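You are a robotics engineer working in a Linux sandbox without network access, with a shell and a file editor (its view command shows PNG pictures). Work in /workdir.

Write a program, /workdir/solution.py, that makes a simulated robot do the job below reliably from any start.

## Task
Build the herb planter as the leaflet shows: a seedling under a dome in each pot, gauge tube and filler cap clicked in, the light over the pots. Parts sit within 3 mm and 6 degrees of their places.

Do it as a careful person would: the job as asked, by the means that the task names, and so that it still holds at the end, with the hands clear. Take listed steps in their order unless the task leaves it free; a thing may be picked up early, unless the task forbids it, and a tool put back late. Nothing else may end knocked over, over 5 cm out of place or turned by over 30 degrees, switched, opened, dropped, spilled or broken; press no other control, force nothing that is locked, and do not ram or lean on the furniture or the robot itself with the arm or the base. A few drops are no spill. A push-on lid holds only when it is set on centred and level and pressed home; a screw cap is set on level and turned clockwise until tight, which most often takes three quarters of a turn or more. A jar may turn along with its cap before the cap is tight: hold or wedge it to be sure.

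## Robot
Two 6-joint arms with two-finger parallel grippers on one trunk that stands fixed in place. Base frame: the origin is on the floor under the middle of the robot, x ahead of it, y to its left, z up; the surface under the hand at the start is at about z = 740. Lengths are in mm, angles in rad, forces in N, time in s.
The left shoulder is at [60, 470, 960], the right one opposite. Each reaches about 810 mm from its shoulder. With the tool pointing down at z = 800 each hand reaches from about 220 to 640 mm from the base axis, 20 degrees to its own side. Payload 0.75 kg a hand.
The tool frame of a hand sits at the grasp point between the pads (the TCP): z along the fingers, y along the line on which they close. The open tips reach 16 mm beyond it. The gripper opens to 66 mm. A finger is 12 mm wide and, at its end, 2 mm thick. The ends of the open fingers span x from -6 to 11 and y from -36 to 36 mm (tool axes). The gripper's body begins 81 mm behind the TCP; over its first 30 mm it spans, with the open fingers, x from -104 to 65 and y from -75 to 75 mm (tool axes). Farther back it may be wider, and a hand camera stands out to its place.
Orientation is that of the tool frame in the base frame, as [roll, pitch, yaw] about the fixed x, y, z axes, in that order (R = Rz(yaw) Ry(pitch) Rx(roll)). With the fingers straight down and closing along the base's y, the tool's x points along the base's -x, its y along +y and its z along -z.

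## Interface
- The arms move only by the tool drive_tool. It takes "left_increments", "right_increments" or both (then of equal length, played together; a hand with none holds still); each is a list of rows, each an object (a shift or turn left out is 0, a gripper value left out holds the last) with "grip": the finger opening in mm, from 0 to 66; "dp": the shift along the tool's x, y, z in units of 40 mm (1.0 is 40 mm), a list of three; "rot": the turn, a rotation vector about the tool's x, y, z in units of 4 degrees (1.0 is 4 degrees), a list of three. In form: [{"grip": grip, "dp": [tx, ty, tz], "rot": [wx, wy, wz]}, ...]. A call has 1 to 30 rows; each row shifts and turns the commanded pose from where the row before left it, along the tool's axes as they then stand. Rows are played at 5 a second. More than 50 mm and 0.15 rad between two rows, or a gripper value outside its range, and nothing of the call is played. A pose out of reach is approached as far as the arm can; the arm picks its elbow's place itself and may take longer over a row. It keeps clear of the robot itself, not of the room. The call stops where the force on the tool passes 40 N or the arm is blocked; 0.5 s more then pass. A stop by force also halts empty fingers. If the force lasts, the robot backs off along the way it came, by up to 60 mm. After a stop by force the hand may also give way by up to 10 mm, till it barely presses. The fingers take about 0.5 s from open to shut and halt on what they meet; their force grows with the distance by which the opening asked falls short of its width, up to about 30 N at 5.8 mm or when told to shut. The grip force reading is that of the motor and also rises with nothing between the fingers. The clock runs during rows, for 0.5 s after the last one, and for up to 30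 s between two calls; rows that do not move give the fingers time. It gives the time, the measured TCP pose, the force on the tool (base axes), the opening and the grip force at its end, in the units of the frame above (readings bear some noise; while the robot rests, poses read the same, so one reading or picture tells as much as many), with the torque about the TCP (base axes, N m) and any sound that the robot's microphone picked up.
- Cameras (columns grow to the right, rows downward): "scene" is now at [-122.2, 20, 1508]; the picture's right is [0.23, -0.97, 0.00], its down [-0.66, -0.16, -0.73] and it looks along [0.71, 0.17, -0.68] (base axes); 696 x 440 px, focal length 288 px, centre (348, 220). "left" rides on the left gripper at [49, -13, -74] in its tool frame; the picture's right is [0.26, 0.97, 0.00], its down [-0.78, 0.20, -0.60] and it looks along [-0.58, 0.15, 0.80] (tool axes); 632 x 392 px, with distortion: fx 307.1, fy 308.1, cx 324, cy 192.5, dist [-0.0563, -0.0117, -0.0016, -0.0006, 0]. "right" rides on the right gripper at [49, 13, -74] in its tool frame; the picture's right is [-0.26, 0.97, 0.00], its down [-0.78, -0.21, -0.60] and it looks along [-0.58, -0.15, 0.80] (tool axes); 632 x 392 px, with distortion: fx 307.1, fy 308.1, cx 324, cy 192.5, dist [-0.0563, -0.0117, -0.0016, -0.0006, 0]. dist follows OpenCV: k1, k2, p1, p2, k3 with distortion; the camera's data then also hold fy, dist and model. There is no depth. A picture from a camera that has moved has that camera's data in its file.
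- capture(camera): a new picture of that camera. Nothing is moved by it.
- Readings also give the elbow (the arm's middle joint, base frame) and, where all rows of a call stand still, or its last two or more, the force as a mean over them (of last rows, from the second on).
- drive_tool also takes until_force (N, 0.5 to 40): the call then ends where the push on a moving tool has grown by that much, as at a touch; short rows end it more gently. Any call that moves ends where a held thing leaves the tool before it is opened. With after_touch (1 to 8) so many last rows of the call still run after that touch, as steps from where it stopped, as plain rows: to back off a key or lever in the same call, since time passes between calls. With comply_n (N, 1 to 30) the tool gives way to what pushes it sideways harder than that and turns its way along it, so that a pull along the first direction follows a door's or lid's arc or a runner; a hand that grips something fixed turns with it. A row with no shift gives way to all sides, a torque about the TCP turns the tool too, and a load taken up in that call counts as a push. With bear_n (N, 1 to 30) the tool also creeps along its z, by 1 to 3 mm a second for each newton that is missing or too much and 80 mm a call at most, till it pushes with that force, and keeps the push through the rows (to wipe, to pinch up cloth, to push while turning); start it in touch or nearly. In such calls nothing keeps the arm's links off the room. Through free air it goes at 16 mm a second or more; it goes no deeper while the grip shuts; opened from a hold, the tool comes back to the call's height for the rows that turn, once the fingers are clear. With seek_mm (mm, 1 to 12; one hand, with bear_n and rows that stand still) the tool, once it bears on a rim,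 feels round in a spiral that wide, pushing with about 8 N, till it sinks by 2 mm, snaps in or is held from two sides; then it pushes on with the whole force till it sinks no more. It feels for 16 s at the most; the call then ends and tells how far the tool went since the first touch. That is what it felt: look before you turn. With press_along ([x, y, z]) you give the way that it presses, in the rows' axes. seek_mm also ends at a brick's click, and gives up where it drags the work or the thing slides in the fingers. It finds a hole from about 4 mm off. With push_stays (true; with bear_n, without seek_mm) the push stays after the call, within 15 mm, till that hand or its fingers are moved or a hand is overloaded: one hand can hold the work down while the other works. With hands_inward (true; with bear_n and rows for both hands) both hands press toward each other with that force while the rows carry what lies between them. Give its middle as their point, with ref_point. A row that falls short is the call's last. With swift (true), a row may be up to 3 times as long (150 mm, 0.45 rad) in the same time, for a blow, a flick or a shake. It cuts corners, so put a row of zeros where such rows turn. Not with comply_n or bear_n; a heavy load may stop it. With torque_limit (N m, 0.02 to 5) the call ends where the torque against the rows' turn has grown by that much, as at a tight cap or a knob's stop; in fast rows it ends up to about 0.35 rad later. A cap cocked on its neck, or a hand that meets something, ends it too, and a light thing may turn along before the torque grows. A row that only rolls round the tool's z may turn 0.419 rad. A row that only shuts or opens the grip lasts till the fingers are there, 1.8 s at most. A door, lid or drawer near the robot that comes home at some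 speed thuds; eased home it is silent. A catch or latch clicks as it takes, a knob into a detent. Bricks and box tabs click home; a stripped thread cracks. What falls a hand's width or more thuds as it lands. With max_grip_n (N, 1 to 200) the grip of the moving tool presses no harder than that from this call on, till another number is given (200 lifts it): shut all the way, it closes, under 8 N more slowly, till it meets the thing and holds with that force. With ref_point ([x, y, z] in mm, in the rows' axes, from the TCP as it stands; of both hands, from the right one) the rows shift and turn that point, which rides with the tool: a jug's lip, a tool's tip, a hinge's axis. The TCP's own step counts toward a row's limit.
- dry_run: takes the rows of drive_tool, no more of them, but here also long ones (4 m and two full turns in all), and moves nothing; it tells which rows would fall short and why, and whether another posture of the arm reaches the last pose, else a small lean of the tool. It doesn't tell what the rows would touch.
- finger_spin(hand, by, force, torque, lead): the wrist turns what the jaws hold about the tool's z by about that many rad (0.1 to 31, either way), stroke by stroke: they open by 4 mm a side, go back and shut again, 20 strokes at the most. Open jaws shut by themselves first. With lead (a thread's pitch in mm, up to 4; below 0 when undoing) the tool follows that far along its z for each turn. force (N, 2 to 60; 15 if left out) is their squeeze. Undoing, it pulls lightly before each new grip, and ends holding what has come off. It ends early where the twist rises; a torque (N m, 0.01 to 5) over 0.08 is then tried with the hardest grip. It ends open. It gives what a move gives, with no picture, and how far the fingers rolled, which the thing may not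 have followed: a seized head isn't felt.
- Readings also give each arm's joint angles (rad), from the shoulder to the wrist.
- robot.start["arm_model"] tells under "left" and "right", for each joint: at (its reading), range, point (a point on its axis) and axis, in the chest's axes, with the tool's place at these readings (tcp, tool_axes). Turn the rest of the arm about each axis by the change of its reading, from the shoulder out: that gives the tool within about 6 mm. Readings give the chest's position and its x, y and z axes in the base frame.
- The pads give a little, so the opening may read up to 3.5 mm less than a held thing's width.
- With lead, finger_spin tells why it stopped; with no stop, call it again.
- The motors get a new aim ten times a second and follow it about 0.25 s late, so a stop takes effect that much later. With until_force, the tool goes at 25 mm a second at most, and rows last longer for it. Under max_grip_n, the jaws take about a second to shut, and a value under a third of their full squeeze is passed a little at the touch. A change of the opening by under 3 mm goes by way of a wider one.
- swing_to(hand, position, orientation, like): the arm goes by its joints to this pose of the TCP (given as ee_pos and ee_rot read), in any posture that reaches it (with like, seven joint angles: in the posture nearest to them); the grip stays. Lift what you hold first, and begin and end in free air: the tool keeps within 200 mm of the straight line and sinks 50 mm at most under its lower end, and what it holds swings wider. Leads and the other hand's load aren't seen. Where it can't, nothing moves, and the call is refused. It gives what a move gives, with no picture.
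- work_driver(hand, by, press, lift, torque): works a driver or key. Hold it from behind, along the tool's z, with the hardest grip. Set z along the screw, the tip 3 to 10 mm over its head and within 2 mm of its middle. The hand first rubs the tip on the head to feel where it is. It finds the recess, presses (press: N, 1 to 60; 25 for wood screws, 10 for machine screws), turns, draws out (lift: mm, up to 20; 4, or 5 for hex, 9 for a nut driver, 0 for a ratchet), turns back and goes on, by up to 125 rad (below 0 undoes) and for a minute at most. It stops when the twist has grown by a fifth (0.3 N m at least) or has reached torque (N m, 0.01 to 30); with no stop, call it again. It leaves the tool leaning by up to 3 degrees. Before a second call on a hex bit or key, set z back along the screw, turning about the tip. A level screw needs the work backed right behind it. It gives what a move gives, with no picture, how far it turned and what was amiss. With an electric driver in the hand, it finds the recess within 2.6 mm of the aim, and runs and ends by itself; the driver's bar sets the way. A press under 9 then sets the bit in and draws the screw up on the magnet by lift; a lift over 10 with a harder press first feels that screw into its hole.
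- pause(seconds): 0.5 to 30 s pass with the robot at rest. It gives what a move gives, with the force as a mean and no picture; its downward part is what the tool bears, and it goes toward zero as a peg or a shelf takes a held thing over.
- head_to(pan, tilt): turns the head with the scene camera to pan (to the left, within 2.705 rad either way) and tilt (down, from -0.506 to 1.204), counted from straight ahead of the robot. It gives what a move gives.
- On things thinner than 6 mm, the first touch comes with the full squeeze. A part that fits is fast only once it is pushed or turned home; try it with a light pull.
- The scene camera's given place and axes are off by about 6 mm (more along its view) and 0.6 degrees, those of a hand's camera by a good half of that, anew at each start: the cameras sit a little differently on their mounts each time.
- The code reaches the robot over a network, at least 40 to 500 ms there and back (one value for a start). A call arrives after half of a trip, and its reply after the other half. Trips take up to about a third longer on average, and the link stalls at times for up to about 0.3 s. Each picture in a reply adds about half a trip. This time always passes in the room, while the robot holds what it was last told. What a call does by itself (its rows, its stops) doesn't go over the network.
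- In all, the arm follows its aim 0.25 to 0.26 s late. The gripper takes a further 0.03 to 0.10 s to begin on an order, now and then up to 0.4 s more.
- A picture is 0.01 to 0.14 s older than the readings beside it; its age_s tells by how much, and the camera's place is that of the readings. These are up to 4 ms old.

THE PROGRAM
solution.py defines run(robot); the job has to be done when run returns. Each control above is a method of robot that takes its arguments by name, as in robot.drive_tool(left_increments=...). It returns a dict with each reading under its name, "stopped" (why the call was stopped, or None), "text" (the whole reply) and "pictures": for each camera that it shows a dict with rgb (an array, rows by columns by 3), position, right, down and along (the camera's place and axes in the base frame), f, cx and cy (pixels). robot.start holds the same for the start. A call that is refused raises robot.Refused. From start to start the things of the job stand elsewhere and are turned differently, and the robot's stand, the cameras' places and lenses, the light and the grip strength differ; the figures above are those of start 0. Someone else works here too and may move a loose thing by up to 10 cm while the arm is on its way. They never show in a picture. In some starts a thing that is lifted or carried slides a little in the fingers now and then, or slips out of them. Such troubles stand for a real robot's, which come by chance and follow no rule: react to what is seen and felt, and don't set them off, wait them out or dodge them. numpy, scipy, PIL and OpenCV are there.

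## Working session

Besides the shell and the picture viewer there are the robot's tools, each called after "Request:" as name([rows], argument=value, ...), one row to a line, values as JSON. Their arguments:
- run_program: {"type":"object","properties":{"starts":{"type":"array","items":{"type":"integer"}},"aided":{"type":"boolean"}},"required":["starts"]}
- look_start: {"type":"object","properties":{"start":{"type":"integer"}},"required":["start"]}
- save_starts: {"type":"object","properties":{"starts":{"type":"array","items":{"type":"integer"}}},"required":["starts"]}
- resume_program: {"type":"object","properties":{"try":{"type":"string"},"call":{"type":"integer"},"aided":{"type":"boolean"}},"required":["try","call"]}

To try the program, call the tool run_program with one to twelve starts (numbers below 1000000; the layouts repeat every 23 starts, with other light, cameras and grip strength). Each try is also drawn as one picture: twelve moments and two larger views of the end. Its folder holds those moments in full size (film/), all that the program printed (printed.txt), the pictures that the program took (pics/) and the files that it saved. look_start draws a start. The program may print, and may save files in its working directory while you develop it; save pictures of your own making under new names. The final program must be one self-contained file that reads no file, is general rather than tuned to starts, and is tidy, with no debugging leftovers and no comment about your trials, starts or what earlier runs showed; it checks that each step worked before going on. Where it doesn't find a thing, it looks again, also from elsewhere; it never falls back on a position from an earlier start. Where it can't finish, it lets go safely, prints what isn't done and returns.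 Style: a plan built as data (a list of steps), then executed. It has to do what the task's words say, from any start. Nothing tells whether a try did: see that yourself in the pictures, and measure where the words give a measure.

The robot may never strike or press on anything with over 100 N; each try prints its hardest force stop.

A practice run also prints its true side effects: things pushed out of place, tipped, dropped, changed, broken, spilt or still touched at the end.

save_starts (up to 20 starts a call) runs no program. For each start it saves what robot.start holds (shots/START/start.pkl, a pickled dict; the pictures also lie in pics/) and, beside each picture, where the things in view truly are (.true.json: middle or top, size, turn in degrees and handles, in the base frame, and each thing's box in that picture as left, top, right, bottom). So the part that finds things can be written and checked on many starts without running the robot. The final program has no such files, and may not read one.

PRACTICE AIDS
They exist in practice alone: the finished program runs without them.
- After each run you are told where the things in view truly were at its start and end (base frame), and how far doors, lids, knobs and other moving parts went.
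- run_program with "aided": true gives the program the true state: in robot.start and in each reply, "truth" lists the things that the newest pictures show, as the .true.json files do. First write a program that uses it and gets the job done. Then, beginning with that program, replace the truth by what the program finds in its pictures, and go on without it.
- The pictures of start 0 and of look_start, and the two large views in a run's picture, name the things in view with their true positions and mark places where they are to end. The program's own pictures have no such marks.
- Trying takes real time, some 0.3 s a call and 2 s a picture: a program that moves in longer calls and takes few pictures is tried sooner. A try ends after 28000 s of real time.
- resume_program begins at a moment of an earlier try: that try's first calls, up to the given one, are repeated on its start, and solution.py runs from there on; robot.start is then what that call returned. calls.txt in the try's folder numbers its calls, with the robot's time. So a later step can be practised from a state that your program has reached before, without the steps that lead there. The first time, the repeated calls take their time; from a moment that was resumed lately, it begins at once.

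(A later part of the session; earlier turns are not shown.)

```bash
cd /workdir/dev/src; cat 00_head.py 10_geometry.py 20_shapes.py 25_parts.py 30_kinematics.py
```

```text
"""Builds the herb planter of the leaflet with two arms.

The robot surveys the table, calibrates its arms on what it sees, and then works through PLAN.
Every part is a small solid model that is fitted to the edges in the hand cameras' pictures: before
it is gripped, while it is held, and after it is set down. Lengths are in mm and angles in rad.
"""
import copy
import functools
import itertools
import math
from collections import namedtuple

import cv2
import numpy as np
from scipy import ndimage
from scipy.spatial.transform import Rotation

cv2.setNumThreads(1)

DEG = math.pi / 180
TABLE = 740.0
UP = np.array([0.0, 0.0, 1.0])
# ---------------------------------------------------------------- geometry

def turn(vector):
    return cv2.Rodrigues(np.asarray(vector, float))[0]


def turn_of(rotation):
    return Rotation.from_matrix(rotation[:3, :3]).as_rotvec()


def frame(position=(0, 0, 0), rotation=None):
    pose = np.eye(4)
    pose[:3, 3] = position
    if rotation is not None:
        pose[:3, :3] = rotation
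    return pose


def turned(x=0.0, y=0.0, z=0.0):
    return frame(rotation=turn((x, y, z)))


def upright(x, y, z, yaw=0.0):
    return frame((x, y, z), turn((0, 0, yaw)))


def raised(pose, height):
    return frame((0, 0, height)) @ pose


def invert(pose):
    return frame(-pose[:3, 3] @ pose[:3, :3], pose[:3, :3].T)


def carry(pose, points):
    return np.asarray(points) @ pose[:3, :3].T + pose[:3, 3]


def motion(step):
    """The pose for a small step: a rotation vector and a shift."""
    return frame(step[3:6], turn(step[:3]))


def motions(steps):
    poses = np.tile(np.eye(4), (len(steps), 1, 1))
    poses[:, :3, :3] = Rotation.from_rotvec(steps[:, :3]).as_matrix()
    poses[:, :3, 3] = steps[:, 3:6]
    return poses


def step_of(pose):
    return np.r_[turn_of(pose), pose[:3, 3]]


def adjoint(pose):
    """Takes a small step from the pose's axes to the base axes."""
    rotation, result = pose[:3, :3], np.zeros((6, 6))
    result[:3, :3] = result[3:, 3:] = rotation
    result[3:, :3] = np.cross(pose[:3, 3], rotation.T).T
    return result


def yaw_of(pose):
    return math.atan2(pose[1, 0], pose[0, 0])


def tilt_of(pose):
    return math.acos(np.clip(pose[2, 2], -1, 1))


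def wrapped(angle, period=2 * math.pi):
    return (angle + period / 2) % period - period / 2


def length(vector):
    return float(np.linalg.norm(vector))


def lattice(*axes):
    return np.stack(np.meshgrid(*axes, indexing="ij"), -1).reshape(-1, len(axes)).astype(float)
# ---------------------------------------------------------------- solid models

class Prism(namedtuple("Prism", "z0 z1 r0 r1 x y hx hy hole")):
    """An upright rectangle of half sides hx, hy, grown by a radius that runs from r0 to r1."""

    def distance(self, points):
        z = points[..., 2]
        qx, qy = np.abs(points[..., 0] - self.x) - self.hx, np.abs(points[..., 1] - self.y) - self.hy
        side = np.hypot(np.maximum(qx, 0), np.maximum(qy, 0)) + np.minimum(np.maximum(qx, qy), 0)
        side -= self.r0 + (self.r1 - self.r0) * np.clip((z - self.z0) / (self.z1 - self.z0), 0, 1)
        if self.hole:
            return np.maximum(side, self.z0 - z)
        end = np.maximum(self.z0 - z, z - self.z1)
        return np.hypot(np.maximum(side, 0), np.maximum(end, 0)) + np.minimum(np.maximum(side, end), 0)

    def ring(self, z, radius):
        """Points round the outline at one height, with the stretch of edge that each stands for."""
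        spacing = float(np.clip((max(self.hx, self.hy) + radius) / 8, 2.0, 7.0))
        points, spans = [], []
        for k, (sx, sy) in enumerate(((1, 1), (-1, 1), (-1, -1), (1, -1))):
            corner = np.array([self.x + sx * self.hx, self.y + sy * self.hy])
            count = round(radius * math.pi / 2 / spacing)
            for angle in (k + (np.arange(count) + 0.5) / max(count, 1)) * math.pi / 2:
                out = np.array([math.cos(angle), math.sin(angle)])
                points.append(corner + radius * out)
                spans.append(np.array([-out[1], out[0]]) * radius * math.pi / 2 / count)
            out = np.array([math.cos((k + 1) * math.pi / 2), math.sin((k + 1) * math.pi / 2)])
            side = np.array([-out[1], out[0]]) * 2 * (self.hy if k % 2 else self.hx)
            count = round(length(side) / spacing)
            for share in (np.arange(count) + 0.5) / max(count, 1):
                points.append(corner + radius * out + share * side)
                spans.append(side / count)
        return np.c_[points, np.full(len(points), z)], np.c_[spans, np.zeros(len(spans))]

    def sides(self, eye):
        """Points on the upright edges, or on the contour lines, as seen from the eye."""
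        height = self.z1 - self.z0
        count = max(1, round(height / 4))
        shares = (np.arange(count)[:, None] + 0.5) / count
        signs = ((1, 1), (-1, 1), (-1, -1), (1, -1)) if self.hx or self.hy else ((0, 0),)
        for sx, sy in signs:
            corner = np.array([self.x + sx * self.hx, self.y + sy * self.hy])
            outs = [np.zeros(2)]
            if self.r1:
                way = eye[:2] - corner
                ratio = (self.r0 + (self.r1 - self.r0) * (eye[2] - self.z0) / height) / max(length(way), 1e-6)
                angles = [math.atan2(way[1], way[0]) + s * math.acos(ratio) for s in (1, -1) if abs(ratio) < 1]
                outs = [np.array([math.cos(a), math.sin(a)]) for a in angles]
            for out in outs:
                if out[0] * sx >= 0 and out[1] * sy >= 0:
                    line = np.r_[(self.r1 - self.r0) * out, height]
                    yield np.r_[corner + self.r0 * out, self.z0] + shares * line, np.tile(line / count, (count, 1))


def disc(z0, z1, r0, r1=None, at=(0, 0), hole=False):
    return Prism(z0, z1, r0, r0 if r1 is None else r1, *at, 0, 0, hole)


def block(z0, z1, hx, hy, corner=0, at=(0, 0), hole=False):
    return Prism(z0, z1, corner, corner, *at, hx - corner, hy - corner, hole)


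class Shape:
    """A part, standing on z = 0: prisms added or cut out in turn, and marks of known colour.

    sharp is the share of its edges that pictures show, grain the step of a search for it, and period
    the turn in degrees after which it looks the same. Hidden prisms are obstacles without clear edges.
    """

    def __init__(self, name, prisms, marks, sharp=0.87, grain=3.0, period=360, clear=False, hidden=(), lines=()):
        self.name, self.drawn, self.prisms = name, list(prisms), list(prisms) + list(hidden)
        self.sharp, self.grain, self.period, self.clear = sharp, grain, period * DEG, clear
        self.marks = [(colour, np.array(points, float)) for colour, points in marks]
        solids = [p for p in self.prisms if not p.hole]
        reach = np.array([[p.hx + max(p.r0, p.r1), p.hy + max(p.r0, p.r1)] for p in solids])
        middles = np.array([[p.x, p.y] for p in solids])
        self.low = np.r_[(middles - reach).min(0), min(p.z0 for p in solids)]
        self.high = np.r_[(middles + reach).max(0), max(p.z1 for p in solids)]
        self.middle = (self.low + self.high) / 2
        self.radius = length(self.high - self.middle)
        self.round = not any(p.hx or p.hy or p.x or p.y for p in self.drawn)
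        rings = [p.ring(z, r) for p in self.drawn for z, r in ((p.z0, p.r0), (p.z1, p.r1))]
        rings += [disc(0, 1, r).ring(z, r) for z, r in lines]
        points, spans = (np.vstack(part) for part in zip(*rings))
        keep = np.zeros(len(points), bool)
        keep[np.unique(points.round(1), axis=0, return_index=True)[1]] = True
        keep &= np.abs(self.distance(points)) < 0.3
        self.ring_points, self.ring_spans = points[keep], spans[keep]

    def distance(self, points):
        result = np.full(points.shape[:-1], np.inf)
        for prism in self.prisms:
            own = prism.distance(points)
            result = np.maximum(result, -own) if prism.hole else np.minimum(result, own)
        return result

    def blocks(self, points, eye, depth=0.3):
        """Which of the points the shape hides from the eye, all in its own frame."""
        ways = eye - points
        spans = np.linalg.norm(ways, axis=1)
        ways = ways / spans[:, None] + 1e-9
        a, b = (self.low - points) / ways, (self.high - points) / ways
        gone, end = np.maximum(np.minimum(a, b).max(1), 0), np.minimum(np.maximum(a, b).min(1), spans)
        hidden, live, least = np.zeros(len(points), bool), np.flatnonzero(gone < end), 0.7
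        while len(live):
            gap = self.distance(points[live] + gone[live, None] * ways[live])
            hidden[live[gap < -depth]] = True
            gone[live] += np.maximum(gap, least)
            live, least = live[(gap >= -depth) & (gone[live] < end[live])], least * 1.15
        return hidden

    def edges(self, eye):
        """Points on the edges that the shape shows to the eye, and the stretch of edge at each."""
        parts = [(self.ring_points, self.ring_spans)] + [side for p in self.drawn for side in p.sides(eye)]
        points, spans = (np.vstack(part) for part in zip(*parts))
        if self.clear:
            return points, spans
        shown = ~self.blocks(points, eye) & (self.distance(points) < 0.3)
        return points[shown], spans[shown]

    def skin(self):
        """Points spread over the surface, for collision checks."""
        rings = []
        for p in (p for p in self.prisms if not p.hole):
            for share in np.linspace(0, 1, 2 + int((p.z1 - p.z0) / 18)):
                rings.append(p.ring(p.z0 + share * (p.z1 - p.z0), p.r0 + share * (p.r1 - p.r0))[0][::3])
        return np.vstack(rings)

    def stances(self):
        """The attitudes in which the shape can rest on a table, standing first."""
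        angles = np.arange(0, 361) * 0.5 * DEG
        ways = np.array([np.sin(angles), 0 * angles, -np.cos(angles)])
        depths = (self.skin @ ways).max(0)
        heights = depths - self.skin.mean(0) @ ways
        resting = np.flatnonzero(heights == ndimage.minimum_filter1d(heights, 25, mode="mirror"))
        return [frame((-self.middle[2] * ways[0, i], 0, depths[i])) @ turned(y=angles[i]) for i in resting]


def circle(z, radius, count=6, at=(0, 0)):
    angles = np.arange(count) * 2 * math.pi / count
    return np.c_[at[0] + radius * np.cos(angles), at[1] + radius * np.sin(angles), np.full(count, z)]


def border(z, hx, hy):
    return block(0, 1, hx, hy).ring(z, 0)[0][::5]
# ---------------------------------------------------------------- the parts

HOLES = [(x, -22.0) for x in (-108.0, -36.0, 36.0, 108.0)]
GAUGE, FILLER, SOCKET = (112.0, 38.0), (-112.0, 38.0), (0.0, 40.0)
PLATE = 14.0

TROUGH = Shape(
    "trough",
    [block(0, 60, 149.9, 63.9, 8), block(4.3, 60, 147.1, 61.1, 5.2, hole=True),
     disc(4.3, 42.5, 12.3, at=GAUGE), disc(4.3, 42.5, 9.4, at=GAUGE, hole=True)],
    [("green", np.r_[border(8, 140, 54), border(54, 145, 59)])], sharp=0.8, grain=18)
DECK = Shape(
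    "deck",
    [block(9.5, PLATE, 150, 64, 9), *(disc(9.5, PLATE, 21.25, at=at, hole=True) for at in HOLES),
     disc(PLATE, 20.1, 12.8, at=GAUGE), disc(9.5, 20.1, 9.4, at=GAUGE, hole=True),
     disc(PLATE, 20.1, 16.3, at=FILLER), disc(9.5, 20.1, 12.85, at=FILLER, hole=True),
     block(PLATE, 38.5, 12.7, 12.7, at=SOCKET), block(PLATE, 38.5, 8.35, 8.35, at=SOCKET, hole=True)],
    [("white", np.r_[lattice(np.linspace(-140, 140, 9), (-54, 10), [PLATE]), lattice((-70, -40, 40, 70), (36, 54), [PLATE])]),
     ("not white", np.vstack([circle(PLATE - 2, 9, 3, at) for at in HOLES]))], grain=13)
POT = Shape(
    "pot",
    [disc(0, 42.7, 15.2, 20.9), disc(42.7, 53, 24.7), disc(2, 46, 13.5, 18.8, hole=True), disc(46, 53, 21.85, hole=True)],
    [("dark", np.r_[circle(8, 12), circle(30, 15), circle(48, 20)])], sharp=0.68, grain=4)
SEEDLING = Shape(
    "seedling", [disc(0, 56.3, 13.4, 16.2)],
    [("dark", np.r_[circle(6, 9), circle(25, 11)]), ("green", circle(67, 4))], grain=4, hidden=[disc(64, 71, 9)])
DOME = Shape(
    "dome", [disc(0, 30.1, 20.8, 21.4), disc(30.1, 42.7, 21.4, 9.65)], [("pale", circle(20, 12))], clear=True)
TUBE = Shape(
    "gauge tube", [disc(0, 7.6, 8.9), disc(7.6, 10.1, 11.95), disc(10.1, 59.2, 8.5)],
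    [("pale", np.r_[circle(9, 8, 4), circle(57, 3, 3)])], sharp=0.72,
    lines=[(z + side, 8.55) for z in (28.6, 40.6, 52.6) for side in (-0.5, 0.5)])
CAP = Shape("filler cap", [disc(0, 8, 12.2), disc(8, 18.3, 17.2)], [("orange", np.r_[circle(15, 13), circle(15, 4, 3)])])
FLOAT = Shape(
    "float", [disc(0, 23.3, 8.65), disc(23.3, 88.3, 2.75)],
    [("red", lattice([0], [0], np.linspace(44, 84, 6))), ("pale", circle(10, 4, 4))])
POST = Shape("post", [block(0, 130, 8, 8)], [("pale", lattice([0], [0], np.linspace(10, 125, 8)))], grain=4, period=90)
LAMP = Shape(
    "lamp",
    [block(0, 26.5, 12.8, 12.8), block(3, 13.1, 8.9, 17.3, at=(0, -30)), block(0, 13, 109.8, 14.75, at=(0, -62))],
    [("white", np.r_[lattice(np.linspace(-100, 100, 9), [-62], [13]), lattice([0], (-40, -26), [13]), circle(26, 6, 4)]),
     ("not white", lattice((-90, -50, 50, 90), (-90, -32), [0]))], grain=10)
TRAY = Shape(
    "tray", [block(0, 11.8, 161.8, 128.5, 12.4), block(4, 11.8, 159.8, 126.5, 10.4, hole=True)],
    [("not blue", border(8, 148, 115)), ("blue", border(0, 176, 143))], sharp=0.62, grain=18, period=180)
LEAFLET = Shape(
    "leaflet", [block(0, 301, 0.4, 210.8)],
    [("not blue", lattice([0], np.linspace(-195, 195, 7), (15, 60))), ("not dark", lattice([0], np.linspace(0, -195, 6), [280])),
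     ("blue", np.r_[lattice([0], (-230, 230), (15, 50, 90)), lattice([-20], np.linspace(-195, 195, 6), [-14])])],
    grain=14, period=70, hidden=[block(0, 296, 25, 205, at=(25, 0))])
LEAFLET.stances = [raised(turned(y=30 * DEG), 4.7)]
DECK.stances = TROUGH.stances = LAMP.stances = TRAY.stances = [np.eye(4)]
STOCK = {TROUGH: 1, LEAFLET: 1, DECK: 1, LAMP: 1, TRAY: 2, POT: 4, SEEDLING: 4, CAP: 1, FLOAT: 1, POST: 1, DOME: 4, TUBE: 1}
# ---------------------------------------------------------------- kinematics

SHOULDER = {"left": np.array([60.0, 470.0, 960.0]), "right": np.array([60.0, -470.0, 960.0])}
SENSE = {"left": -1, "right": 1}
UPPER_ARM, FOREARM, HAND = np.array([60.0, 0.0, 300.0]), 300.0, 199.8
DOWN = frame(rotation=np.diag([-1.0, 1.0, -1.0]))


def tool_pose(position, heading, tilt=0.0):
    """The fingers point down, leaning by tilt toward the heading; the camera rides at the rear."""
    return upright(*position, heading) @ turned(y=-tilt) @ DOWN


def forward(side, joints):
    """The tool's pose, and each joint's axis as a unit step in the base frame."""
    links = (SHOULDER[side], 0 * UP, UPPER_ARM, FOREARM * UP, 0 * UP, 0 * UP)
    roll, pitch = SENSE[side] * UP, np.array([0.0, 1.0, 0.0])
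    pose, axes = np.eye(4), []
    for link, axis, angle in zip(links, (roll, pitch, pitch, roll, pitch, roll), joints):
        pose = pose @ frame(link, turn(axis * angle))
        way = pose[:3, :3] @ axis
        axes.append(np.r_[way, np.cross(pose[:3, 3], way)])
    return pose @ frame(HAND * UP), np.array(axes).T


def inverse(side, poses):
    """Joint angles (elbow up, wrist bent down) for one pose or an array of them."""
    wrist = poses[..., :3, 3] - HAND * poses[..., :3, 2] - SHOULDER[side]
    span, upper = np.linalg.norm(wrist, axis=-1), length(UPPER_ARM)
    waist = np.arctan2(wrist[..., 1], wrist[..., 0])
    lean = np.arctan2(np.hypot(wrist[..., 0], wrist[..., 1]), wrist[..., 2])
    first = lean - np.arccos(np.clip((upper**2 + span**2 - FOREARM**2) / (2 * upper * span), -1, 1))
    second = lean + np.arccos(np.clip((FOREARM**2 + span**2 - upper**2) / (2 * FOREARM * span), -1, 1))
    shoulder = first - math.atan2(UPPER_ARM[0], UPPER_ARM[2])
    cw, sw, cs, ss = np.cos(waist), np.sin(waist), np.cos(second), np.sin(second)
    forearm = np.stack([np.stack(row, -1) for row in ((cw * cs, sw * cs, -ss), (-sw, cw, 0 * cw), (cw * ss, sw * ss, cs))], -2)
    rest, sense = forearm @ poses[..., :3, :3], SENSE[side]
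    return np.stack([sense * waist, shoulder, second - shoulder, sense * np.arctan2(rest[..., 1, 2], rest[..., 0, 2]),
                     np.arccos(np.clip(rest[..., 2, 2], -1, 1)), sense * np.arctan2(rest[..., 2, 1], -rest[..., 2, 0])], -1)


class Calibration:
    """How an arm truly differs from its readings: joint offsets, sag, and how it and its camera are mounted."""

    SPREAD = np.r_[np.array([1.2, 0.5, 0.5, 2.5, 2.5, 2.5, 0.3, 0.4, 0.2]) * DEG,
                   [0.35 * DEG] * 3, 5.0, 3.0, 2.0, [0.15 * DEG] * 3, [0.3] * 3]

    def __init__(self, side, given_mount):
        self.side, self.values, self.stand = side, np.zeros(len(self.SPREAD)), frame(SHOULDER[side])
        self.given_mount = self.seen_mount = given_mount

    @property
    def mount(self):
        return self.seen_mount @ motion(self.values[15:])

    def basis(self, reading):
        """The joint angles at a read pose, and how the offsets and the sag add to each."""
        joints = inverse(self.side, reading)
        elbow = joints[1] + math.atan2(UPPER_ARM[0], UPPER_ARM[2])
        out = reading[:2, 2] @ (math.cos(joints[0]), SENSE[self.side] * math.sin(joints[0]))
        fore = math.sin(joints[1] + joints[2])
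        basis = np.eye(6, 9)
        basis[1, 6] = math.sin(elbow) + 0.7 * fore + 0.2 * out - 1.3
        basis[2, 7] = fore + 0.3 * out - 0.9
        basis[4, 8] = out
        return joints, basis

    def true_pose(self, reading):
        joints, basis = self.basis(reading)
        bent = forward(self.side, joints + basis @ self.values[:9])[0] @ invert(forward(self.side, joints)[0])
        return self.stand @ motion(self.values[9:15]) @ invert(self.stand) @ bent @ reading

    def reading_for(self, pose):
        reading = pose
        for _ in range(4):
            reading = pose @ invert(self.true_pose(reading)) @ reading
        return reading

    def slopes(self, reading, camera):
        """How the camera's pose moves with each of the values."""
        joints, basis = self.basis(reading)
        return np.c_[forward(self.side, joints + basis @ self.values[:9])[1] @ basis, adjoint(self.stand), adjoint(camera)]
```

```bash
cd /workdir/dev/src; cat 40_vision.py
```

```text
# ---------------------------------------------------------------- pictures

# One finger's hull: x, distance from the gripping plane, z in the tool's axes; and its three plain edges.
FINGER = np.array([(-0.32, -0.73, 12.74), (9.92, -0.58, 13.0), (9.15, 1.25, 13.0), (-22.9, 5.4, -51), (23.0, 28.6, -53.5),
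                   (26, 6, -51), (-23, 28, -53), (21, 30, -76), (-21, 30, -76), (21, 7, -76), (-21, 7, -76)])
FINGER_EDGES = ((0, 3, 0.05, 0.7, 16), (0, 1, 0.2, 0.8, 5), (2, 4, 0.05, 0.6, 16))


def finger_corners(gap):
    return [(FINGER + (0, gap / 2, 0)) * (1, sign, 1) for sign in (1, -1)]


class Fingers:
    """The open fingers as a shape in the tool's axes."""

    clear, marks, middle, radius = False, (), np.zeros(3), 60.0

    def __init__(self, gap):
        lines = [(corners[a], corners[b] - corners[a], np.linspace(*shares)[:, None])
                 for corners in finger_corners(gap) for a, b, *shares in FINGER_EDGES]
        self.points = np.vstack([start + shares * way for start, way, shares in lines])
        self.spans = np.vstack([(shares[1] - shares[0] + 0 * shares) * way for _, way, shares in lines])

    def edges(self, eye):
        return self.points, self.spans


class Thing:
    def __init__(self, shape, pose):
        self.shape, self.pose = shape, pose

    @property
    def middle(self):
        return carry(self.pose, self.shape.middle)

    def distance(self, points):
        return self.shape.distance(carry(invert(self.pose), points))

    def hides(self, points, eye):
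        back = invert(self.pose)
        return self.shape.blocks(carry(back, points), carry(back, eye), 0.6)


def ramp(values, low, high):
    return np.clip((values - low) / (high - low), 0, 1)


def balanced(rgb):
    """A picture's log colours, freed of exposure and colour cast by the blue of the table."""
    logs = np.log(cv2.GaussianBlur(rgb.astype(np.float32), (0, 0), 0.8) + 8)
    where = lattice([1], np.linspace(-0.6, 0.6, rgb.shape[0]), np.linspace(-1, 1, rgb.shape[1])).astype(np.float32)
    some, colours = where[::13], logs.reshape(-1, 3)[::13]
    cast = np.array([[0.2] * 3, [0.0] * 3, [0.0] * 3])
    for _ in range(4):
        red, green, blue = (colours - some @ cast).T
        table = (blue - red > 0.28) & (np.abs(green - (red + blue) / 2) < 0.12) & (green > 4.0)
        if table.sum() > 400:
            spots, excess = some[table], colours[table] - (4.35, 4.61, 4.83)
            light = excess.mean(1, keepdims=True)
            cast = np.linalg.solve(spots.T @ spots + np.diag([0, 50, 50]), spots.T @ (excess - light))
            cast[0] += np.median(light)
    return logs - (where @ cast.astype(np.float32)).reshape(logs.shape)


def colours_of(rgb):
    """How well each pixel matches each named colour, from 0 to 255."""
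    red, green, blue = balanced(rgb).transpose(2, 0, 1)
    light, tint, cool = (red + green + blue) / 3, green - (red + blue) / 2, blue - red
    plain = ramp(np.abs(cool), 0.4, 0.25) * ramp(tint, 0.16, 0.1)
    matches = {
        "green": ramp(tint, 0.14, 0.24) * ramp(green - red, 0, 0.06) * ramp(light, 2.8, 3.2),
        "blue": ramp(cool, 0.2, 0.35) * ramp(light, 3.0, 3.4) * ramp(tint, 0.2, 0.12),
        "white": plain * ramp(light, 4.9, 5.2),
        "pale": plain * ramp(light, 4.0, 4.4),
        "dark": ramp(light, 3.9, 3.4) * ramp(tint, 0.25, 0.15),
        "orange": ramp(-cool, 0.45, 0.7) * ramp(tint, 0.04, 0.12) * ramp(light, 4.1, 4.5),
        "red": ramp(red - green, 0.3, 0.55) * ramp(red, 3.9, 4.3),
    }
    return {name: (255 * match).astype(np.uint8) for name, match in matches.items()}


class View:
    """One picture, with the camera's pose as the calibration corrects it."""

    def __init__(self, picture, calibration=None, gap=66.0):
        left, _, right = np.linalg.svd(np.array([picture["right"], picture["down"], picture["along"]], float).T)
        self.given = frame(picture["position"], left @ right)
        self.focal = np.array([picture["f"], picture.get("fy", picture["f"])])
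        self.centre = np.array([picture["cx"], picture["cy"]])
        self.lens = np.array(picture.get("dist", np.zeros(5)), float)
        self.rgb = np.asarray(picture["rgb"], np.uint8)
        self.calibration, self.gap = calibration, gap
        self.reading = calibration and self.given @ invert(calibration.given_mount)
        self.slack = np.zeros(6)
        self.spread = np.repeat((0.07 * DEG, 0.4) if calibration else (0.8 * DEG, 8.0), 3)
        self.layers = {}
        self.update()

    def update(self):
        if self.calibration:
            self.tool = self.calibration.true_pose(self.reading)
            self.pose = self.tool @ self.calibration.mount @ motion(self.slack)
        else:
            self.pose = self.given @ motion(self.slack)
        self.eye = self.pose[:3, 3]

    def pixels(self, local):
        """Where points given in the camera's axes show; far outside if they are not in front."""
        depth = np.maximum(local[..., 2], 1e-3)
        x, y = local[..., 0] / depth, local[..., 1] / depth
        k1, k2, p1, p2, _ = self.lens.tolist()
        x, y = np.clip(x, -50, 50), np.clip(y, -50, 50)
        r2 = np.minimum(x * x + y * y, 2.2)
        gain = 1 + r2 * (k1 + r2 * k2) + 2 * (p1 * y + p2 * x) * (r2 < 2.2)
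        return np.stack([(x * gain + p2 * r2) * float(self.focal[0]) + float(self.centre[0]),
                         (y * gain + p1 * r2) * float(self.focal[1]) + float(self.centre[1])], -1)

    def project(self, points):
        return self.pixels((points - self.eye) @ self.pose[:3, :3])

    def layer(self, name):
        """The open area, the smoothed picture, a colour's match or, for a blur, the edges' directions."""
        if name not in self.layers:
            if name == "open":
                self.layers[name] = self.open_area()
            elif name == "smooth":
                self.layers[name] = cv2.GaussianBlur(self.rgb.astype(np.uint16) * 64, (0, 0), 0.6)
            elif isinstance(name, str):
                self.layers.update(colours_of(self.rgb))
            else:
                self.layers[name] = self.edge_field(name)
        return self.layers[name]

    def edge_field(self, blur):
        smooth = cv2.GaussianBlur(self.rgb.astype(np.float32), (0, 0), 0.8)
        gx, gy = (cv2.Sobel(smooth, cv2.CV_32F, *order, scale=0.125) for order in ((1, 0), (0, 1)))
        xx, yy, xy = (gx * gx).sum(2), (gy * gy).sum(2), (gx * gy).sum(2)
        field = np.dstack([xx - yy, 2 * xy]) / (xx + yy + 16)[..., None] * self.layer("open")[..., None]
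        return np.rint(127 * cv2.GaussianBlur(field, (0, 0), blur)).astype(np.int8)

    def open_area(self):
        """1 where the picture shows the room, 0 on the fingers and at the border."""
        area = np.zeros(self.rgb.shape[:2], np.uint8)
        area[3:-3, 3:-3] = 1
        if self.calibration:
            to_camera = invert(self.calibration.mount)
            for corners in finger_corners(self.gap):
                between = np.linspace(0, 1, 9)[:, None, None, None]
                local = carry(to_camera, (corners[:, None] * between + corners * (1 - between)).reshape(-1, 3))
                hull = cv2.convexHull(np.rint(self.pixels(local[local[:, 2] > 8])).astype(np.int32))
                cv2.fillConvexPoly(area, hull, 0)
                cv2.polylines(area, [hull], True, 0, 7)
        return area

    def unexplained(self, things):
        """The open area without what the known things cover."""
        area = self.layer("open").copy()
        for thing in things:
            local = carry(invert(self.pose) @ thing.pose, thing.shape.skin)
            if self.faces(thing) and (local[:, 2] > 20).any():
                hull = cv2.convexHull(np.rint(self.pixels(local[local[:, 2] > 20])).astype(np.int32))
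                cv2.fillConvexPoly(area, hull, 0)
                cv2.polylines(area, [hull], True, 0, 3)
        return area

    def look_up(self, name, pixels):
        layer = self.layer(name) if isinstance(name, (str, float)) else name
        columns = np.clip(pixels[..., 0] + 0.5, 0, layer.shape[1] - 1).astype(np.intp)
        rows = np.clip(pixels[..., 1] + 0.5, 0, layer.shape[0] - 1).astype(np.intp)
        return layer[rows, columns]

    def shows(self, points, others=()):
        """Which points lie in the open part of the picture and behind none of the other things."""
        shown = self.look_up("open", self.project(points)) > 0
        for other in others:
            if other.shape.clear or not shown.any():
                continue
            ways, middle = points - self.eye, other.middle - self.eye
            along = np.clip(ways @ middle / (ways * ways).sum(1), 0, 1)
            near = np.flatnonzero(shown & (np.linalg.norm(along[:, None] * ways - middle, axis=1) < other.shape.radius))
            if len(near):
                shown[near] = ~other.hides(points[near], self.eye)
        return shown

    def weight(self, point):
        """How much this picture counts for what stands at a point."""
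        return min(1.0, 400 / length(point - self.eye)) ** 2 if self.calibration else 0.3

    def faces(self, thing):
        """Whether any of the thing may be in the picture."""
        local = carry(invert(self.pose), thing.middle)
        return bool((np.abs(local[:2]) - local[2] * np.array([1.2, 0.75]) < 1.6 * thing.shape.radius).all())

    def find_edges(self, pixels, normals, reach):
        """For each pixel, the way along its normal to the likeliest edge, and whether there is one."""
        ways = np.arange(-reach - 1.5, reach + 1.6, 0.5)
        spots = (pixels[:, None] + ways[:, None] * normals[:, None]).astype(np.float32)
        aside = (normals[:, None, ::-1] * (1, -1)).astype(np.float32)
        profile = sum(cv2.remap(self.layer("smooth"), spots + k * aside, None, cv2.INTER_LINEAR) for k in (-1, 0, 1)) / np.float32(192)
        slope = np.linalg.norm(profile[:, 4:] - profile[:, :-4] + 2 * (profile[:, 3:-1] - profile[:, 1:-3]), axis=2) / 4
        before, peak, after, ways = slope[:, :-2], slope[:, 1:-1], slope[:, 2:], ways[3:-3]
        merit = peak / (peak + 8) * np.exp(-(ways / reach) ** 2) * ((peak >= before) & (peak > after) & (peak > 2.5))
        pick = np.arange(len(pixels)), merit.argmax(1)
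        bend = np.minimum(before[pick] - 2 * peak[pick] + after[pick], -1e-6)
        found = ways[pick[1]] + 0.25 * np.clip((before[pick] - after[pick]) / bend, -1, 1)
        return found, (merit[pick] > 0) * np.minimum(peak[pick] / 8, 1)

    def forget(self):
        self.layers.clear()


# ---------------------------------------------------------------- fitting models to pictures

class Outline:
    """The edges of one thing that one view shows, and where the picture has them."""

    def __init__(self, view, thing, scene):
        self.view, self.thing = view, thing
        points, spans = thing.shape.edges(carry(invert(thing.pose), view.eye))
        shown = view.shows(carry(thing.pose, points), [other for other in scene if other is not thing])
        self.points, self.spans = points[shown], spans[shown]

    def near(self, point, reach):
        close = np.linalg.norm(self.points - point, axis=1) < reach
        self.points, self.spans = self.points[close], self.spans[close]
        return self

    def measure(self, reach):
        pixels = self.view.project(carry(self.thing.pose, self.points))
        along = (self.view.project(carry(self.thing.pose, self.points + 0.1 * self.spans)) - pixels) * 10
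        stretch = np.linalg.norm(along, axis=1) + 1e-9
        self.normals = along[:, ::-1] * (1, -1) / stretch[:, None]
        way, self.strength = self.view.find_edges(pixels, self.normals, reach)
        self.found = pixels + way[:, None] * self.normals
        self.weights = np.minimum(stretch / 5, 1)
        return self

    def misses(self):
        return ((self.found - self.view.project(carry(self.thing.pose, self.points))) * self.normals).sum(1)

    def slopes(self):
        """How far each edge moves in the picture with a small step of the thing, in the base frame."""
        points = carry(self.thing.pose, self.points)
        pixels = self.view.project(points[:, None] + np.r_[np.zeros((1, 3)), 0.1 * np.eye(3)])
        shifts = ((pixels[:, 1:] - pixels[:, :1]) * self.normals[:, None]).sum(2) * 10
        return np.c_[np.cross(points, shifts), shifts]

    def equations(self, scale):
        misses, slopes = self.misses(), self.slopes()
        weights = self.weights * self.strength / (1 + (misses / scale) ** 2) ** 2 / scale**2
        weights /= 1 + self.weights.sum() / 80
        return slopes.T @ (weights[:, None] * slopes), slopes.T @ (weights * misses)

    def support(self):
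        """How much edge lies where the model has it, and how much there should be."""
        return np.array([self.weights @ ((self.strength > 0) & (np.abs(self.misses()) < 1.1)), self.weights.sum()])


class Fit:
    """A thing's pose as a step from a first guess, with its spread in the axes of an anchor."""

    def __init__(self, thing, spread, anchor=None):
        self.thing, self.guess, self.spread = thing, thing.pose, np.array(spread, float)
        self.anchor = frame(thing.pose[:3, 3]) if anchor is None else anchor
        self.step, self.doubt, self.agreed, self.seen = np.zeros(6), self.spread, 0.0, 0.0

    def update(self):
        self.thing.pose = self.anchor @ motion(self.step) @ invert(self.anchor) @ self.guess

    def slopes(self):
        return adjoint(self.anchor @ frame(self.step[3:]))

    @property
    def support(self):
        return self.agreed / max(self.seen, 1e-6)

    @property
    def rating(self):
        """About 1 where the pictures show the thing as they should, and less where they show little of it."""
        return self.agreed / (self.seen + 3) / self.thing.shape.sharp


def spread_of(shift, height, tilt, yaw):
    return np.array([tilt * DEG, tilt * DEG, yaw * DEG, shift, shift, height])


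def adjust(views, fits, scene, reaches=(5, 3, 2), calibrate=False):
    """Moves the things, and with calibrate the cameras too, till the models' edges lie on the pictures'."""
    unknowns = {id(fit): (fit.step, fit.spread) for fit in fits}
    for view in views if calibrate else ():
        unknowns[id(view)] = (view.slack, view.spread)
        if view.calibration:
            unknowns[id(view.calibration)] = (view.calibration.values, Calibration.SPREAD)
    ends = np.cumsum([len(values) for values, _ in unknowns.values()])
    places = {key: np.arange(end - len(unknowns[key][0]), end) for key, end in zip(unknowns, ends)}
    firmness = np.concatenate([spread for _, spread in unknowns.values()]) ** -2.0
    for index, reach in enumerate(reaches):
        if index in (0, len(reaches) - 1):
            outlines = [(fit, Outline(view, fit.thing, scene)) for view in views for fit in fits if view.faces(fit.thing)]
            outlines = [(fit, outline) for fit, outline in outlines if len(outline.points) > 3]
        for _, outline in outlines:
            outline.measure(reach)
        for _ in range(3):
            matrix, pull = np.diag(firmness), -firmness * np.concatenate([values for values, _ in unknowns.values()])
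            cameras = {view: camera_slopes(view) for view in views} if calibrate else {}
            for fit, outline in outlines:
                terms = [(id(fit), fit.slopes())] + cameras.get(outline.view, [])
                place, slopes = np.concatenate([places[key] for key, _ in terms]), np.hstack([s for _, s in terms])
                own_matrix, own_pull = outline.equations(0.4 * reach)
                matrix[np.ix_(place, place)] += slopes.T @ own_matrix @ slopes
                pull[place] += slopes.T @ own_pull
            change = np.linalg.solve(matrix, pull)
            for key, (values, _) in unknowns.items():
                values += change[places[key]]
            for item in fits + list(cameras):
                item.update()
    doubts = np.sqrt(np.diag(np.linalg.inv(matrix)))
    for fit in fits:
        fit.doubt = doubts[places[id(fit)]]
        fit.agreed, fit.seen = sum((outline.support() for owner, outline in outlines if owner is fit), np.zeros(2))
    return outlines


def camera_slopes(view):
    terms = [(id(view), -adjoint(view.pose))]
    if view.calibration:
        terms.append((id(view.calibration), -view.calibration.slopes(view.reading, view.pose)))
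    return terms
```

```bash
cd /workdir/dev/src; cat 50_search.py 60_world.py
```

```text
# ---------------------------------------------------------------- searching pictures

class Template:
    """A thing's edges and colour marks in one view, to be tried at many poses near its own."""

    def __init__(self, view, thing, area=None, scene=(), most=60):
        self.view, self.shape, self.pose = view, thing.shape, thing.pose
        self.area, self.most = view.layer("open") if area is None else area, most
        self.others = [other for other in scene if other is not thing and not other.shape.clear]
        self.marks = [(colour, carry(thing.pose, marks)) for colour, marks in thing.shape.marks]
        self.weight = view.weight(thing.middle)

    def edges(self):
        """Points spread evenly over the edges in the picture, and twice the angle of each one's normal."""
        view = self.view
        points, spans = self.shape.edges(carry(invert(self.pose), view.eye))
        points, spans = carry(self.pose, points), spans @ self.pose[:3, :3].T
        along = (view.project(points + 0.1 * spans) - view.project(points)) * 10
        stretch = np.minimum(np.linalg.norm(along, axis=1), 40) + 1e-9
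        for other in self.others:
            stretch[other.hides(points, view.eye)] = 1e-9
        picks = np.searchsorted(np.cumsum(stretch), (np.arange(self.most) + 0.5) / self.most * stretch.sum())
        angles = 2 * np.arctan2(along[picks, 0], -along[picks, 1])
        return points[picks], np.c_[np.cos(angles), np.sin(angles)].astype(np.float32)

    def pixels(self, points, moves):
        poses = (invert(self.view.pose) @ moves).astype(np.float32)
        return self.view.pixels(points.astype(np.float32) @ poses[:, :3, :3].transpose(0, 2, 1) + poses[:, None, :3, 3])

    def edge_score(self, moves, blur):
        """For each move, the agreement of the edges in view, and the share that is in view."""
        points, normals = self.edges
        pixels = self.pixels(points, moves)
        shown = self.view.look_up(self.area, pixels)
        agreement = (self.view.look_up(blur, pixels) * normals).sum(2) * (max(1.0, 0.6 * blur) / 127)
        return self.weight * np.array([(np.maximum(agreement, -0.1) * shown).mean(1), shown.mean(1)])

    def colour_score(self, moves):
        total = np.zeros((2, len(moves)))
        for colour, points in self.marks:
            pixels = self.pixels(points, moves)
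            shown = self.view.look_up(self.area, pixels)
            match = self.view.look_up(colour.removeprefix("not "), pixels) / 255
            total += [((1 - match if colour.startswith("not ") else match) * shown).mean(1), shown.mean(1)]
        return self.weight * total / max(len(self.marks), 1)


def share(score):
    return score[0] / (score[1] + 0.06)


def likeness(templates, moves, blur):
    return share(sum(t.edge_score(moves, blur) for t in templates)) + share(sum(t.colour_score(moves) for t in templates))


def climb(score, spread, rounds, count):
    """The best step that sampling finds, drawing ever closer round the best samples."""
    random, spread = np.random.default_rng(0), np.asarray(spread, float)
    middle, scatter = np.zeros(len(spread)), np.eye(len(spread))
    best = middle
    for index in range(rounds):
        draws = middle + random.normal(size=(count, len(spread))) @ np.linalg.cholesky(scatter).T
        draws[0] = best
        leaders = draws[np.argsort(-score(draws * spread, index / rounds))[:max(6, count // 12)]]
        scatter = 0.3 * scatter + 0.7 * (leaders - middle).T @ (leaders - middle) / len(leaders)
        middle, best = leaders.mean(0), leaders[0]
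    return best * spread


def snap(fit, views, spread, areas=None, scene=()):
    """Moves a fit's thing to where it looks most like the pictures, within about the spread."""
    thing, free = fit.thing, np.flatnonzero(spread)
    templates = [Template(view, thing, areas and areas[view], scene) for view in views if view.faces(thing)]
    if not templates:
        return 0.0
    anchor = fit.anchor @ motion(fit.step)

    def moves(steps):
        return anchor @ motions(steps @ np.eye(6)[free]) @ invert(anchor)

    def score(steps, progress):
        return likeness(templates, moves(steps), 3.0 if progress < 0.5 else 1.0) - 0.004 * ((steps / spread[free]) ** 2).sum(1)

    best = moves(climb(score, spread[free], 8, 50 * len(free))[None])
    fit.step[:] = step_of(invert(fit.anchor) @ best[0] @ anchor)
    fit.update()
    return float(likeness(templates, best, 1.0)[0])


def best_fit(thing, views, scene, spread, anchor=None):
    """Fits a thing from many starts within about the spread, as like edges side by side can trap a single fit."""
    guess, random, fits = thing.pose, np.random.default_rng(0), []
    stray = spread * (spread > np.repeat((0.4 * DEG, 1.2), 3))

    def merit(fit):
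        return fit.rating - 0.01 * ((fit.step / spread) ** 2).sum()

    for index in range(20):
        thing.pose = guess
        fit = Fit(thing, spread, anchor)
        if index in (1, 2):
            snap(fit, views, 0.5 * index * stray, scene=scene)
        elif index:
            fit.step[:] = max(fits, key=merit).step + random.normal(size=6) * stray * random.uniform(0.1, 0.6)
            fit.update()
        adjust(views, [fit], scene, (6, 4, 3, 2, 2))
        fits.append(fit)
        if index > 7 and max(fits, key=merit).rating > 1:
            break
    fit = max(fits, key=merit)
    fit.update()
    return fit


def scan(shape, stance, views, areas, spots, count):
    """The poses, in one stance and at one of the spots each, where the shape looks most like the pictures."""
    standing = abs(stance[2, 2]) > 0.99
    period = shape.period if stance is shape.stances[0] else 2 * math.pi
    yaws = [0.0] if standing and shape.round else np.arange(-period / 2, period / 2, 1.4 * shape.grain / shape.radius)
    scores = np.zeros((len(yaws), len(spots)))
    tiles = np.unique(np.floor(spots[:, :2] / (50 * shape.grain)), axis=0, return_inverse=True)[1].ravel()
    for members in (np.flatnonzero(tiles == tile) for tile in range(tiles.max() + 1)):
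        middle = spots[members].mean(0)
        moves = motions(np.c_[np.zeros((len(members), 3)), spots[members] - middle])
        worth = {view: view.look_up(areas[view], view.project(spots[members] + 20 * UP)).mean() * view.weight(middle) for view in views}
        seeing = sorted((view for view in views if worth[view]), key=worth.get)[-6:]
        for index, yaw in enumerate(yaws if seeing else ()):
            templates = [Template(view, Thing(shape, upright(*middle, yaw) @ stance), areas[view], most=36) for view in seeing]
            colour = share(sum(template.colour_score(moves) for template in templates))
            likely = colour > 0.5
            if likely.any():
                edges = sum(template.edge_score(moves[likely], 1.0 if shape.grain < 5 else 3.0) for template in templates)
                scores[index, members[likely]] = np.minimum(colour[likely], 0.85) + share(edges)
    best, poses = scores.max(0), []
    while len(poses) < count and best.max() > 0:
        index = best.argmax()
        poses.append(upright(*spots[index], yaws[scores[:, index].argmax()]) @ stance)
        best[np.linalg.norm(spots - spots[index], axis=1) < 4 * shape.grain] = 0
    return poses


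def find_mount(views):
    """Finds where the camera sits on its hand from the fingers' outlines, which all its pictures share."""
    calibration, blend = views[0].calibration, copy.copy(views[0])
    blend.rgb = np.mean([view.rgb for view in views], 0).astype(np.uint8)
    blend.calibration, blend.given, blend.layers = None, calibration.given_mount, {}
    blend.update()
    fingers, spread = Thing(Fingers(blend.gap), np.eye(4)), np.r_[[0.3 * DEG] * 3, 3.0, 3.0, 6.0]
    fit = Fit(fingers, spread, blend.pose)
    template = Template(blend, fingers)

    def score(steps, progress):
        moves = blend.pose @ motions(np.c_[0 * steps, steps]) @ invert(blend.pose)
        return template.edge_score(moves, 7.0 if progress < 0.5 else 3.0)[0]

    fit.step[3:] = climb(score, 1.3 * spread[3:], 8, 400)
    fit.update()
    adjust([blend], [fit], (), (8, 5, 3, 2, 2))
    if fit.support > 0.6:
        calibration.seen_mount = invert(fingers.pose) @ calibration.given_mount
    for view in views:
        view.forget()
        view.update()
    return fit.support


def align(views, things):
    """Finds an arm's errors roughly, so that its pictures agree with the things already known."""
    calibration = views[0].calibration
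    templates = {view: [Template(view, thing, scene=things, most=50) for thing in things if view.faces(thing)] for view in views}
    slopes = {view: calibration.slopes(view.reading, view.pose) * Calibration.SPREAD for view in views}
    # The errors turn the hand by degrees, but shift its fingertips by millimetres only.
    shifts = np.vstack([(adjoint(invert(view.tool)) @ slopes[view])[3:] for view in views]) / (5.0 * math.sqrt(len(views)))
    root = np.linalg.cholesky(np.linalg.inv(np.eye(shifts.shape[1]) + shifts.T @ shifts))
    slopes = {view: adjoint(invert(view.pose)) @ slopes[view] @ root for view in views}
    modes = np.linalg.svd(np.vstack([np.repeat((300, 1), 3)[:, None] * own for own in slopes.values()]))[2][:4].T
    spread = np.r_[[1.4] * 4, 13.0, 10.0]

    def score(steps, progress):
        total = -0.02 * ((steps / spread) ** 2).sum(1)
        for view, group in templates.items():
            moves = view.pose @ np.linalg.inv(motions(steps[:, :4] @ (slopes[view] @ modes).T)) @ invert(view.pose)
            moves[:, :2, 3] += steps[:, 4:]
            for template in group:
                matched, shown = template.colour_score(moves)
                total += matched - 0.6 * shown + template.edge_score(moves, 7.0 if progress < 0.6 else 3.0)[0]
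        return total

    best = climb(score, spread, 12, 250)
    calibration.values += Calibration.SPREAD * (root @ modes @ best[:4])
    for view in views:
        view.update()
    return best[4:]
# ---------------------------------------------------------------- the things on the table

SURE = 0.7


def resting(shape, shift):
    """How far a thing at rest may be from a guess at its pose."""
    height, tilt = (3.0, 2.0) if shape in (DECK, LAMP, LEAFLET) else (0.3, 0.1)
    return spread_of(shift, height, tilt, shift / shape.radius / DEG)


class World:
    """The things found so far, and the outline of the table's top."""

    def __init__(self):
        self.things, self.corners = [], None

    def all(self, *shapes):
        return [thing for thing in self.things if thing.shape in shapes]

    def first(self, shape):
        return next(iter(self.all(shape)), None)

    def find_table(self, view):
        xs, ys = np.arange(100, 1000, 4), np.arange(-1000, 1000, 4)
        spots = lattice(xs, ys, [TABLE])
        blue = ndimage.binary_opening(view.look_up("blue", view.project(spots)).reshape(len(xs), len(ys)) > 160, iterations=2)
        labels = ndimage.label(ndimage.binary_dilation(blue, iterations=3))[0] * blue
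        top = spots[labels.ravel() == np.bincount(labels[blue]).argmax(), :2]
        self.corners = cv2.boxPoints(cv2.minAreaRect(top.astype(np.float32))).astype(float)

    def inland(self, points):
        """How far the points lie inside the table's edge."""
        sides = np.roll(self.corners, -1, 0) - self.corners
        normals = sides[:, ::-1] * (-1, 1) / np.linalg.norm(sides, axis=1)[:, None]
        return (points[..., :2] @ normals.T - (self.corners * normals).sum(1)).min(-1)

    def ground(self, spots):
        """The spots, each at the height of the table or of a tray's floor."""
        spots = np.c_[spots[:, :2], np.full(len(spots), TABLE)]
        for tray in self.all(TRAY):
            spots[(np.abs(carry(invert(tray.pose), spots)[:, :2]) < TRAY.high[:2]).all(1), 2] = TABLE + 4
        return spots

    def spots(self, grain, margin=0.0, near=None, reach=math.inf):
        """A grid of spots on the table, perhaps only those within reach of a point."""
        spots = lattice(*(np.arange(low, high, grain) for low, high in zip(self.corners.min(0), self.corners.max(0))))
        spots = spots[self.inland(spots) > margin]
        return self.ground(spots if near is None else spots[np.linalg.norm(spots - near[:2], axis=1) < reach])

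    def overlaps(self, thing):
        inner = carry(thing.pose, thing.shape.middle + 0.75 * (thing.shape.skin - thing.shape.middle))
        return any(other.distance(inner).min() < 0 or length(other.middle - thing.middle) < 25 for other in self.things
                   if other is not thing and (other.shape is TRAY) == (thing.shape is TRAY))

    def search(self, shape, views, count=1, stances=1, near=None, reach=math.inf):
        """Adds up to count more things of one shape that the views show, and gives them."""
        spots = self.spots(shape.grain, 0.6 * (shape.high - shape.middle)[:2].min(), near, reach)
        for thing in self.things if shape.grain < 5 else ():
            spots = spots[thing.distance(spots + 10 * UP) > 5]
        solid = [thing for thing in self.things if thing.shape is not TRAY or shape is TRAY]
        areas = {view: view.unexplained(solid) for view in views}
        rated, found, step = [], [], 0.7 * shape.grain
        for stance in shape.stances[:stances] if len(spots) else ():
            for pose in scan(shape, stance, views, areas, spots, count + 7):
                fit = Fit(Thing(shape, pose), resting(shape, 2 * shape.grain))
                snap(fit, views, np.array([0, 0, step / shape.radius, step, step, 0]), areas)
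                if not self.overlaps(fit.thing):
                    adjust(views, [fit], self.things, (4, 3, 2))
                    templates = [Template(view, fit.thing, areas[view]) for view in views]
                    rated.append((fit.rating + likeness(templates, np.eye(4)[None], 1.0)[0], fit))
        for _, fit in sorted(rated, key=lambda pair: -pair[0]):
            if fit.rating > SURE and len(found) < count and not self.overlaps(fit.thing):
                found.append(fit.thing)
                self.things.append(fit.thing)
        return found

    def refine(self, views, reaches, shift=3.0):
        """Fits the cameras and all things to each other."""
        fits = [Fit(thing, resting(thing.shape, shift)) for thing in self.things]
        adjust(views, fits, self.things, reaches, calibrate=True)
        return fits

    def turn_trough(self, views):
        """Settles at which end of the trough the float's well stands."""
        trough = self.first(TROUGH)
        poses, edges = (trough.pose, trough.pose @ turned(z=math.pi)), []
        for trough.pose in poses:
            outlines = [Outline(view, trough, self.things).near((*GAUGE, 42), 20) for view in views]
            edges.append(sum(outline.measure(2).support()[0] for outline in outlines if len(outline.points)))
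        trough.pose = poses[int(np.argmax(edges))]

    def survey(self, overview, views):
        """Finds everything from the head's picture and the hands' pictures, calibrating the arms on the way."""
        self.find_table(overview)
        for shape in (TROUGH, LEAFLET, DECK, LAMP):
            self.search(shape, [overview])
        shifts = []
        for calibration in dict.fromkeys(view.calibration for view in views):
            own = [view for view in views if view.calibration is calibration]
            find_mount(own)
            shifts.append(align(own, self.things))
        move = frame((*np.mean(shifts, 0), 0))
        for thing in self.things:
            thing.pose = move @ thing.pose
        views = [overview, *views]
        overview.given = move @ overview.given
        overview.update()
        self.refine(views, (14, 10, 7, 5), 15.0)
        self.turn_trough(views)
        self.refine(views, (5, 4, 3), 10.0)
        self.find_table(overview)
        for group in ((TRAY,), (POT, SEEDLING), (CAP, FLOAT, POST, DOME, TUBE)):
            for shape in group:
                self.search(shape, views, STOCK[shape])
            fits = self.refine(views, (4, 3, 2))
        self.things = [fit.thing for fit in fits if fit.rating > SURE]
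        if self.missing():
            self.complete(views)
            fits = self.refine(views, (4, 3, 2))
        return fits

    def missing(self):
        return [shape for shape, count in STOCK.items() if len(self.all(shape)) < count]

    def complete(self, views, near=None, reach=math.inf):
        """Looks for what is missing, also lying down or upside down."""
        for shape in self.missing():
            self.search(shape, views, STOCK[shape] - len(self.all(shape)), len(shape.stances), near, reach)
```

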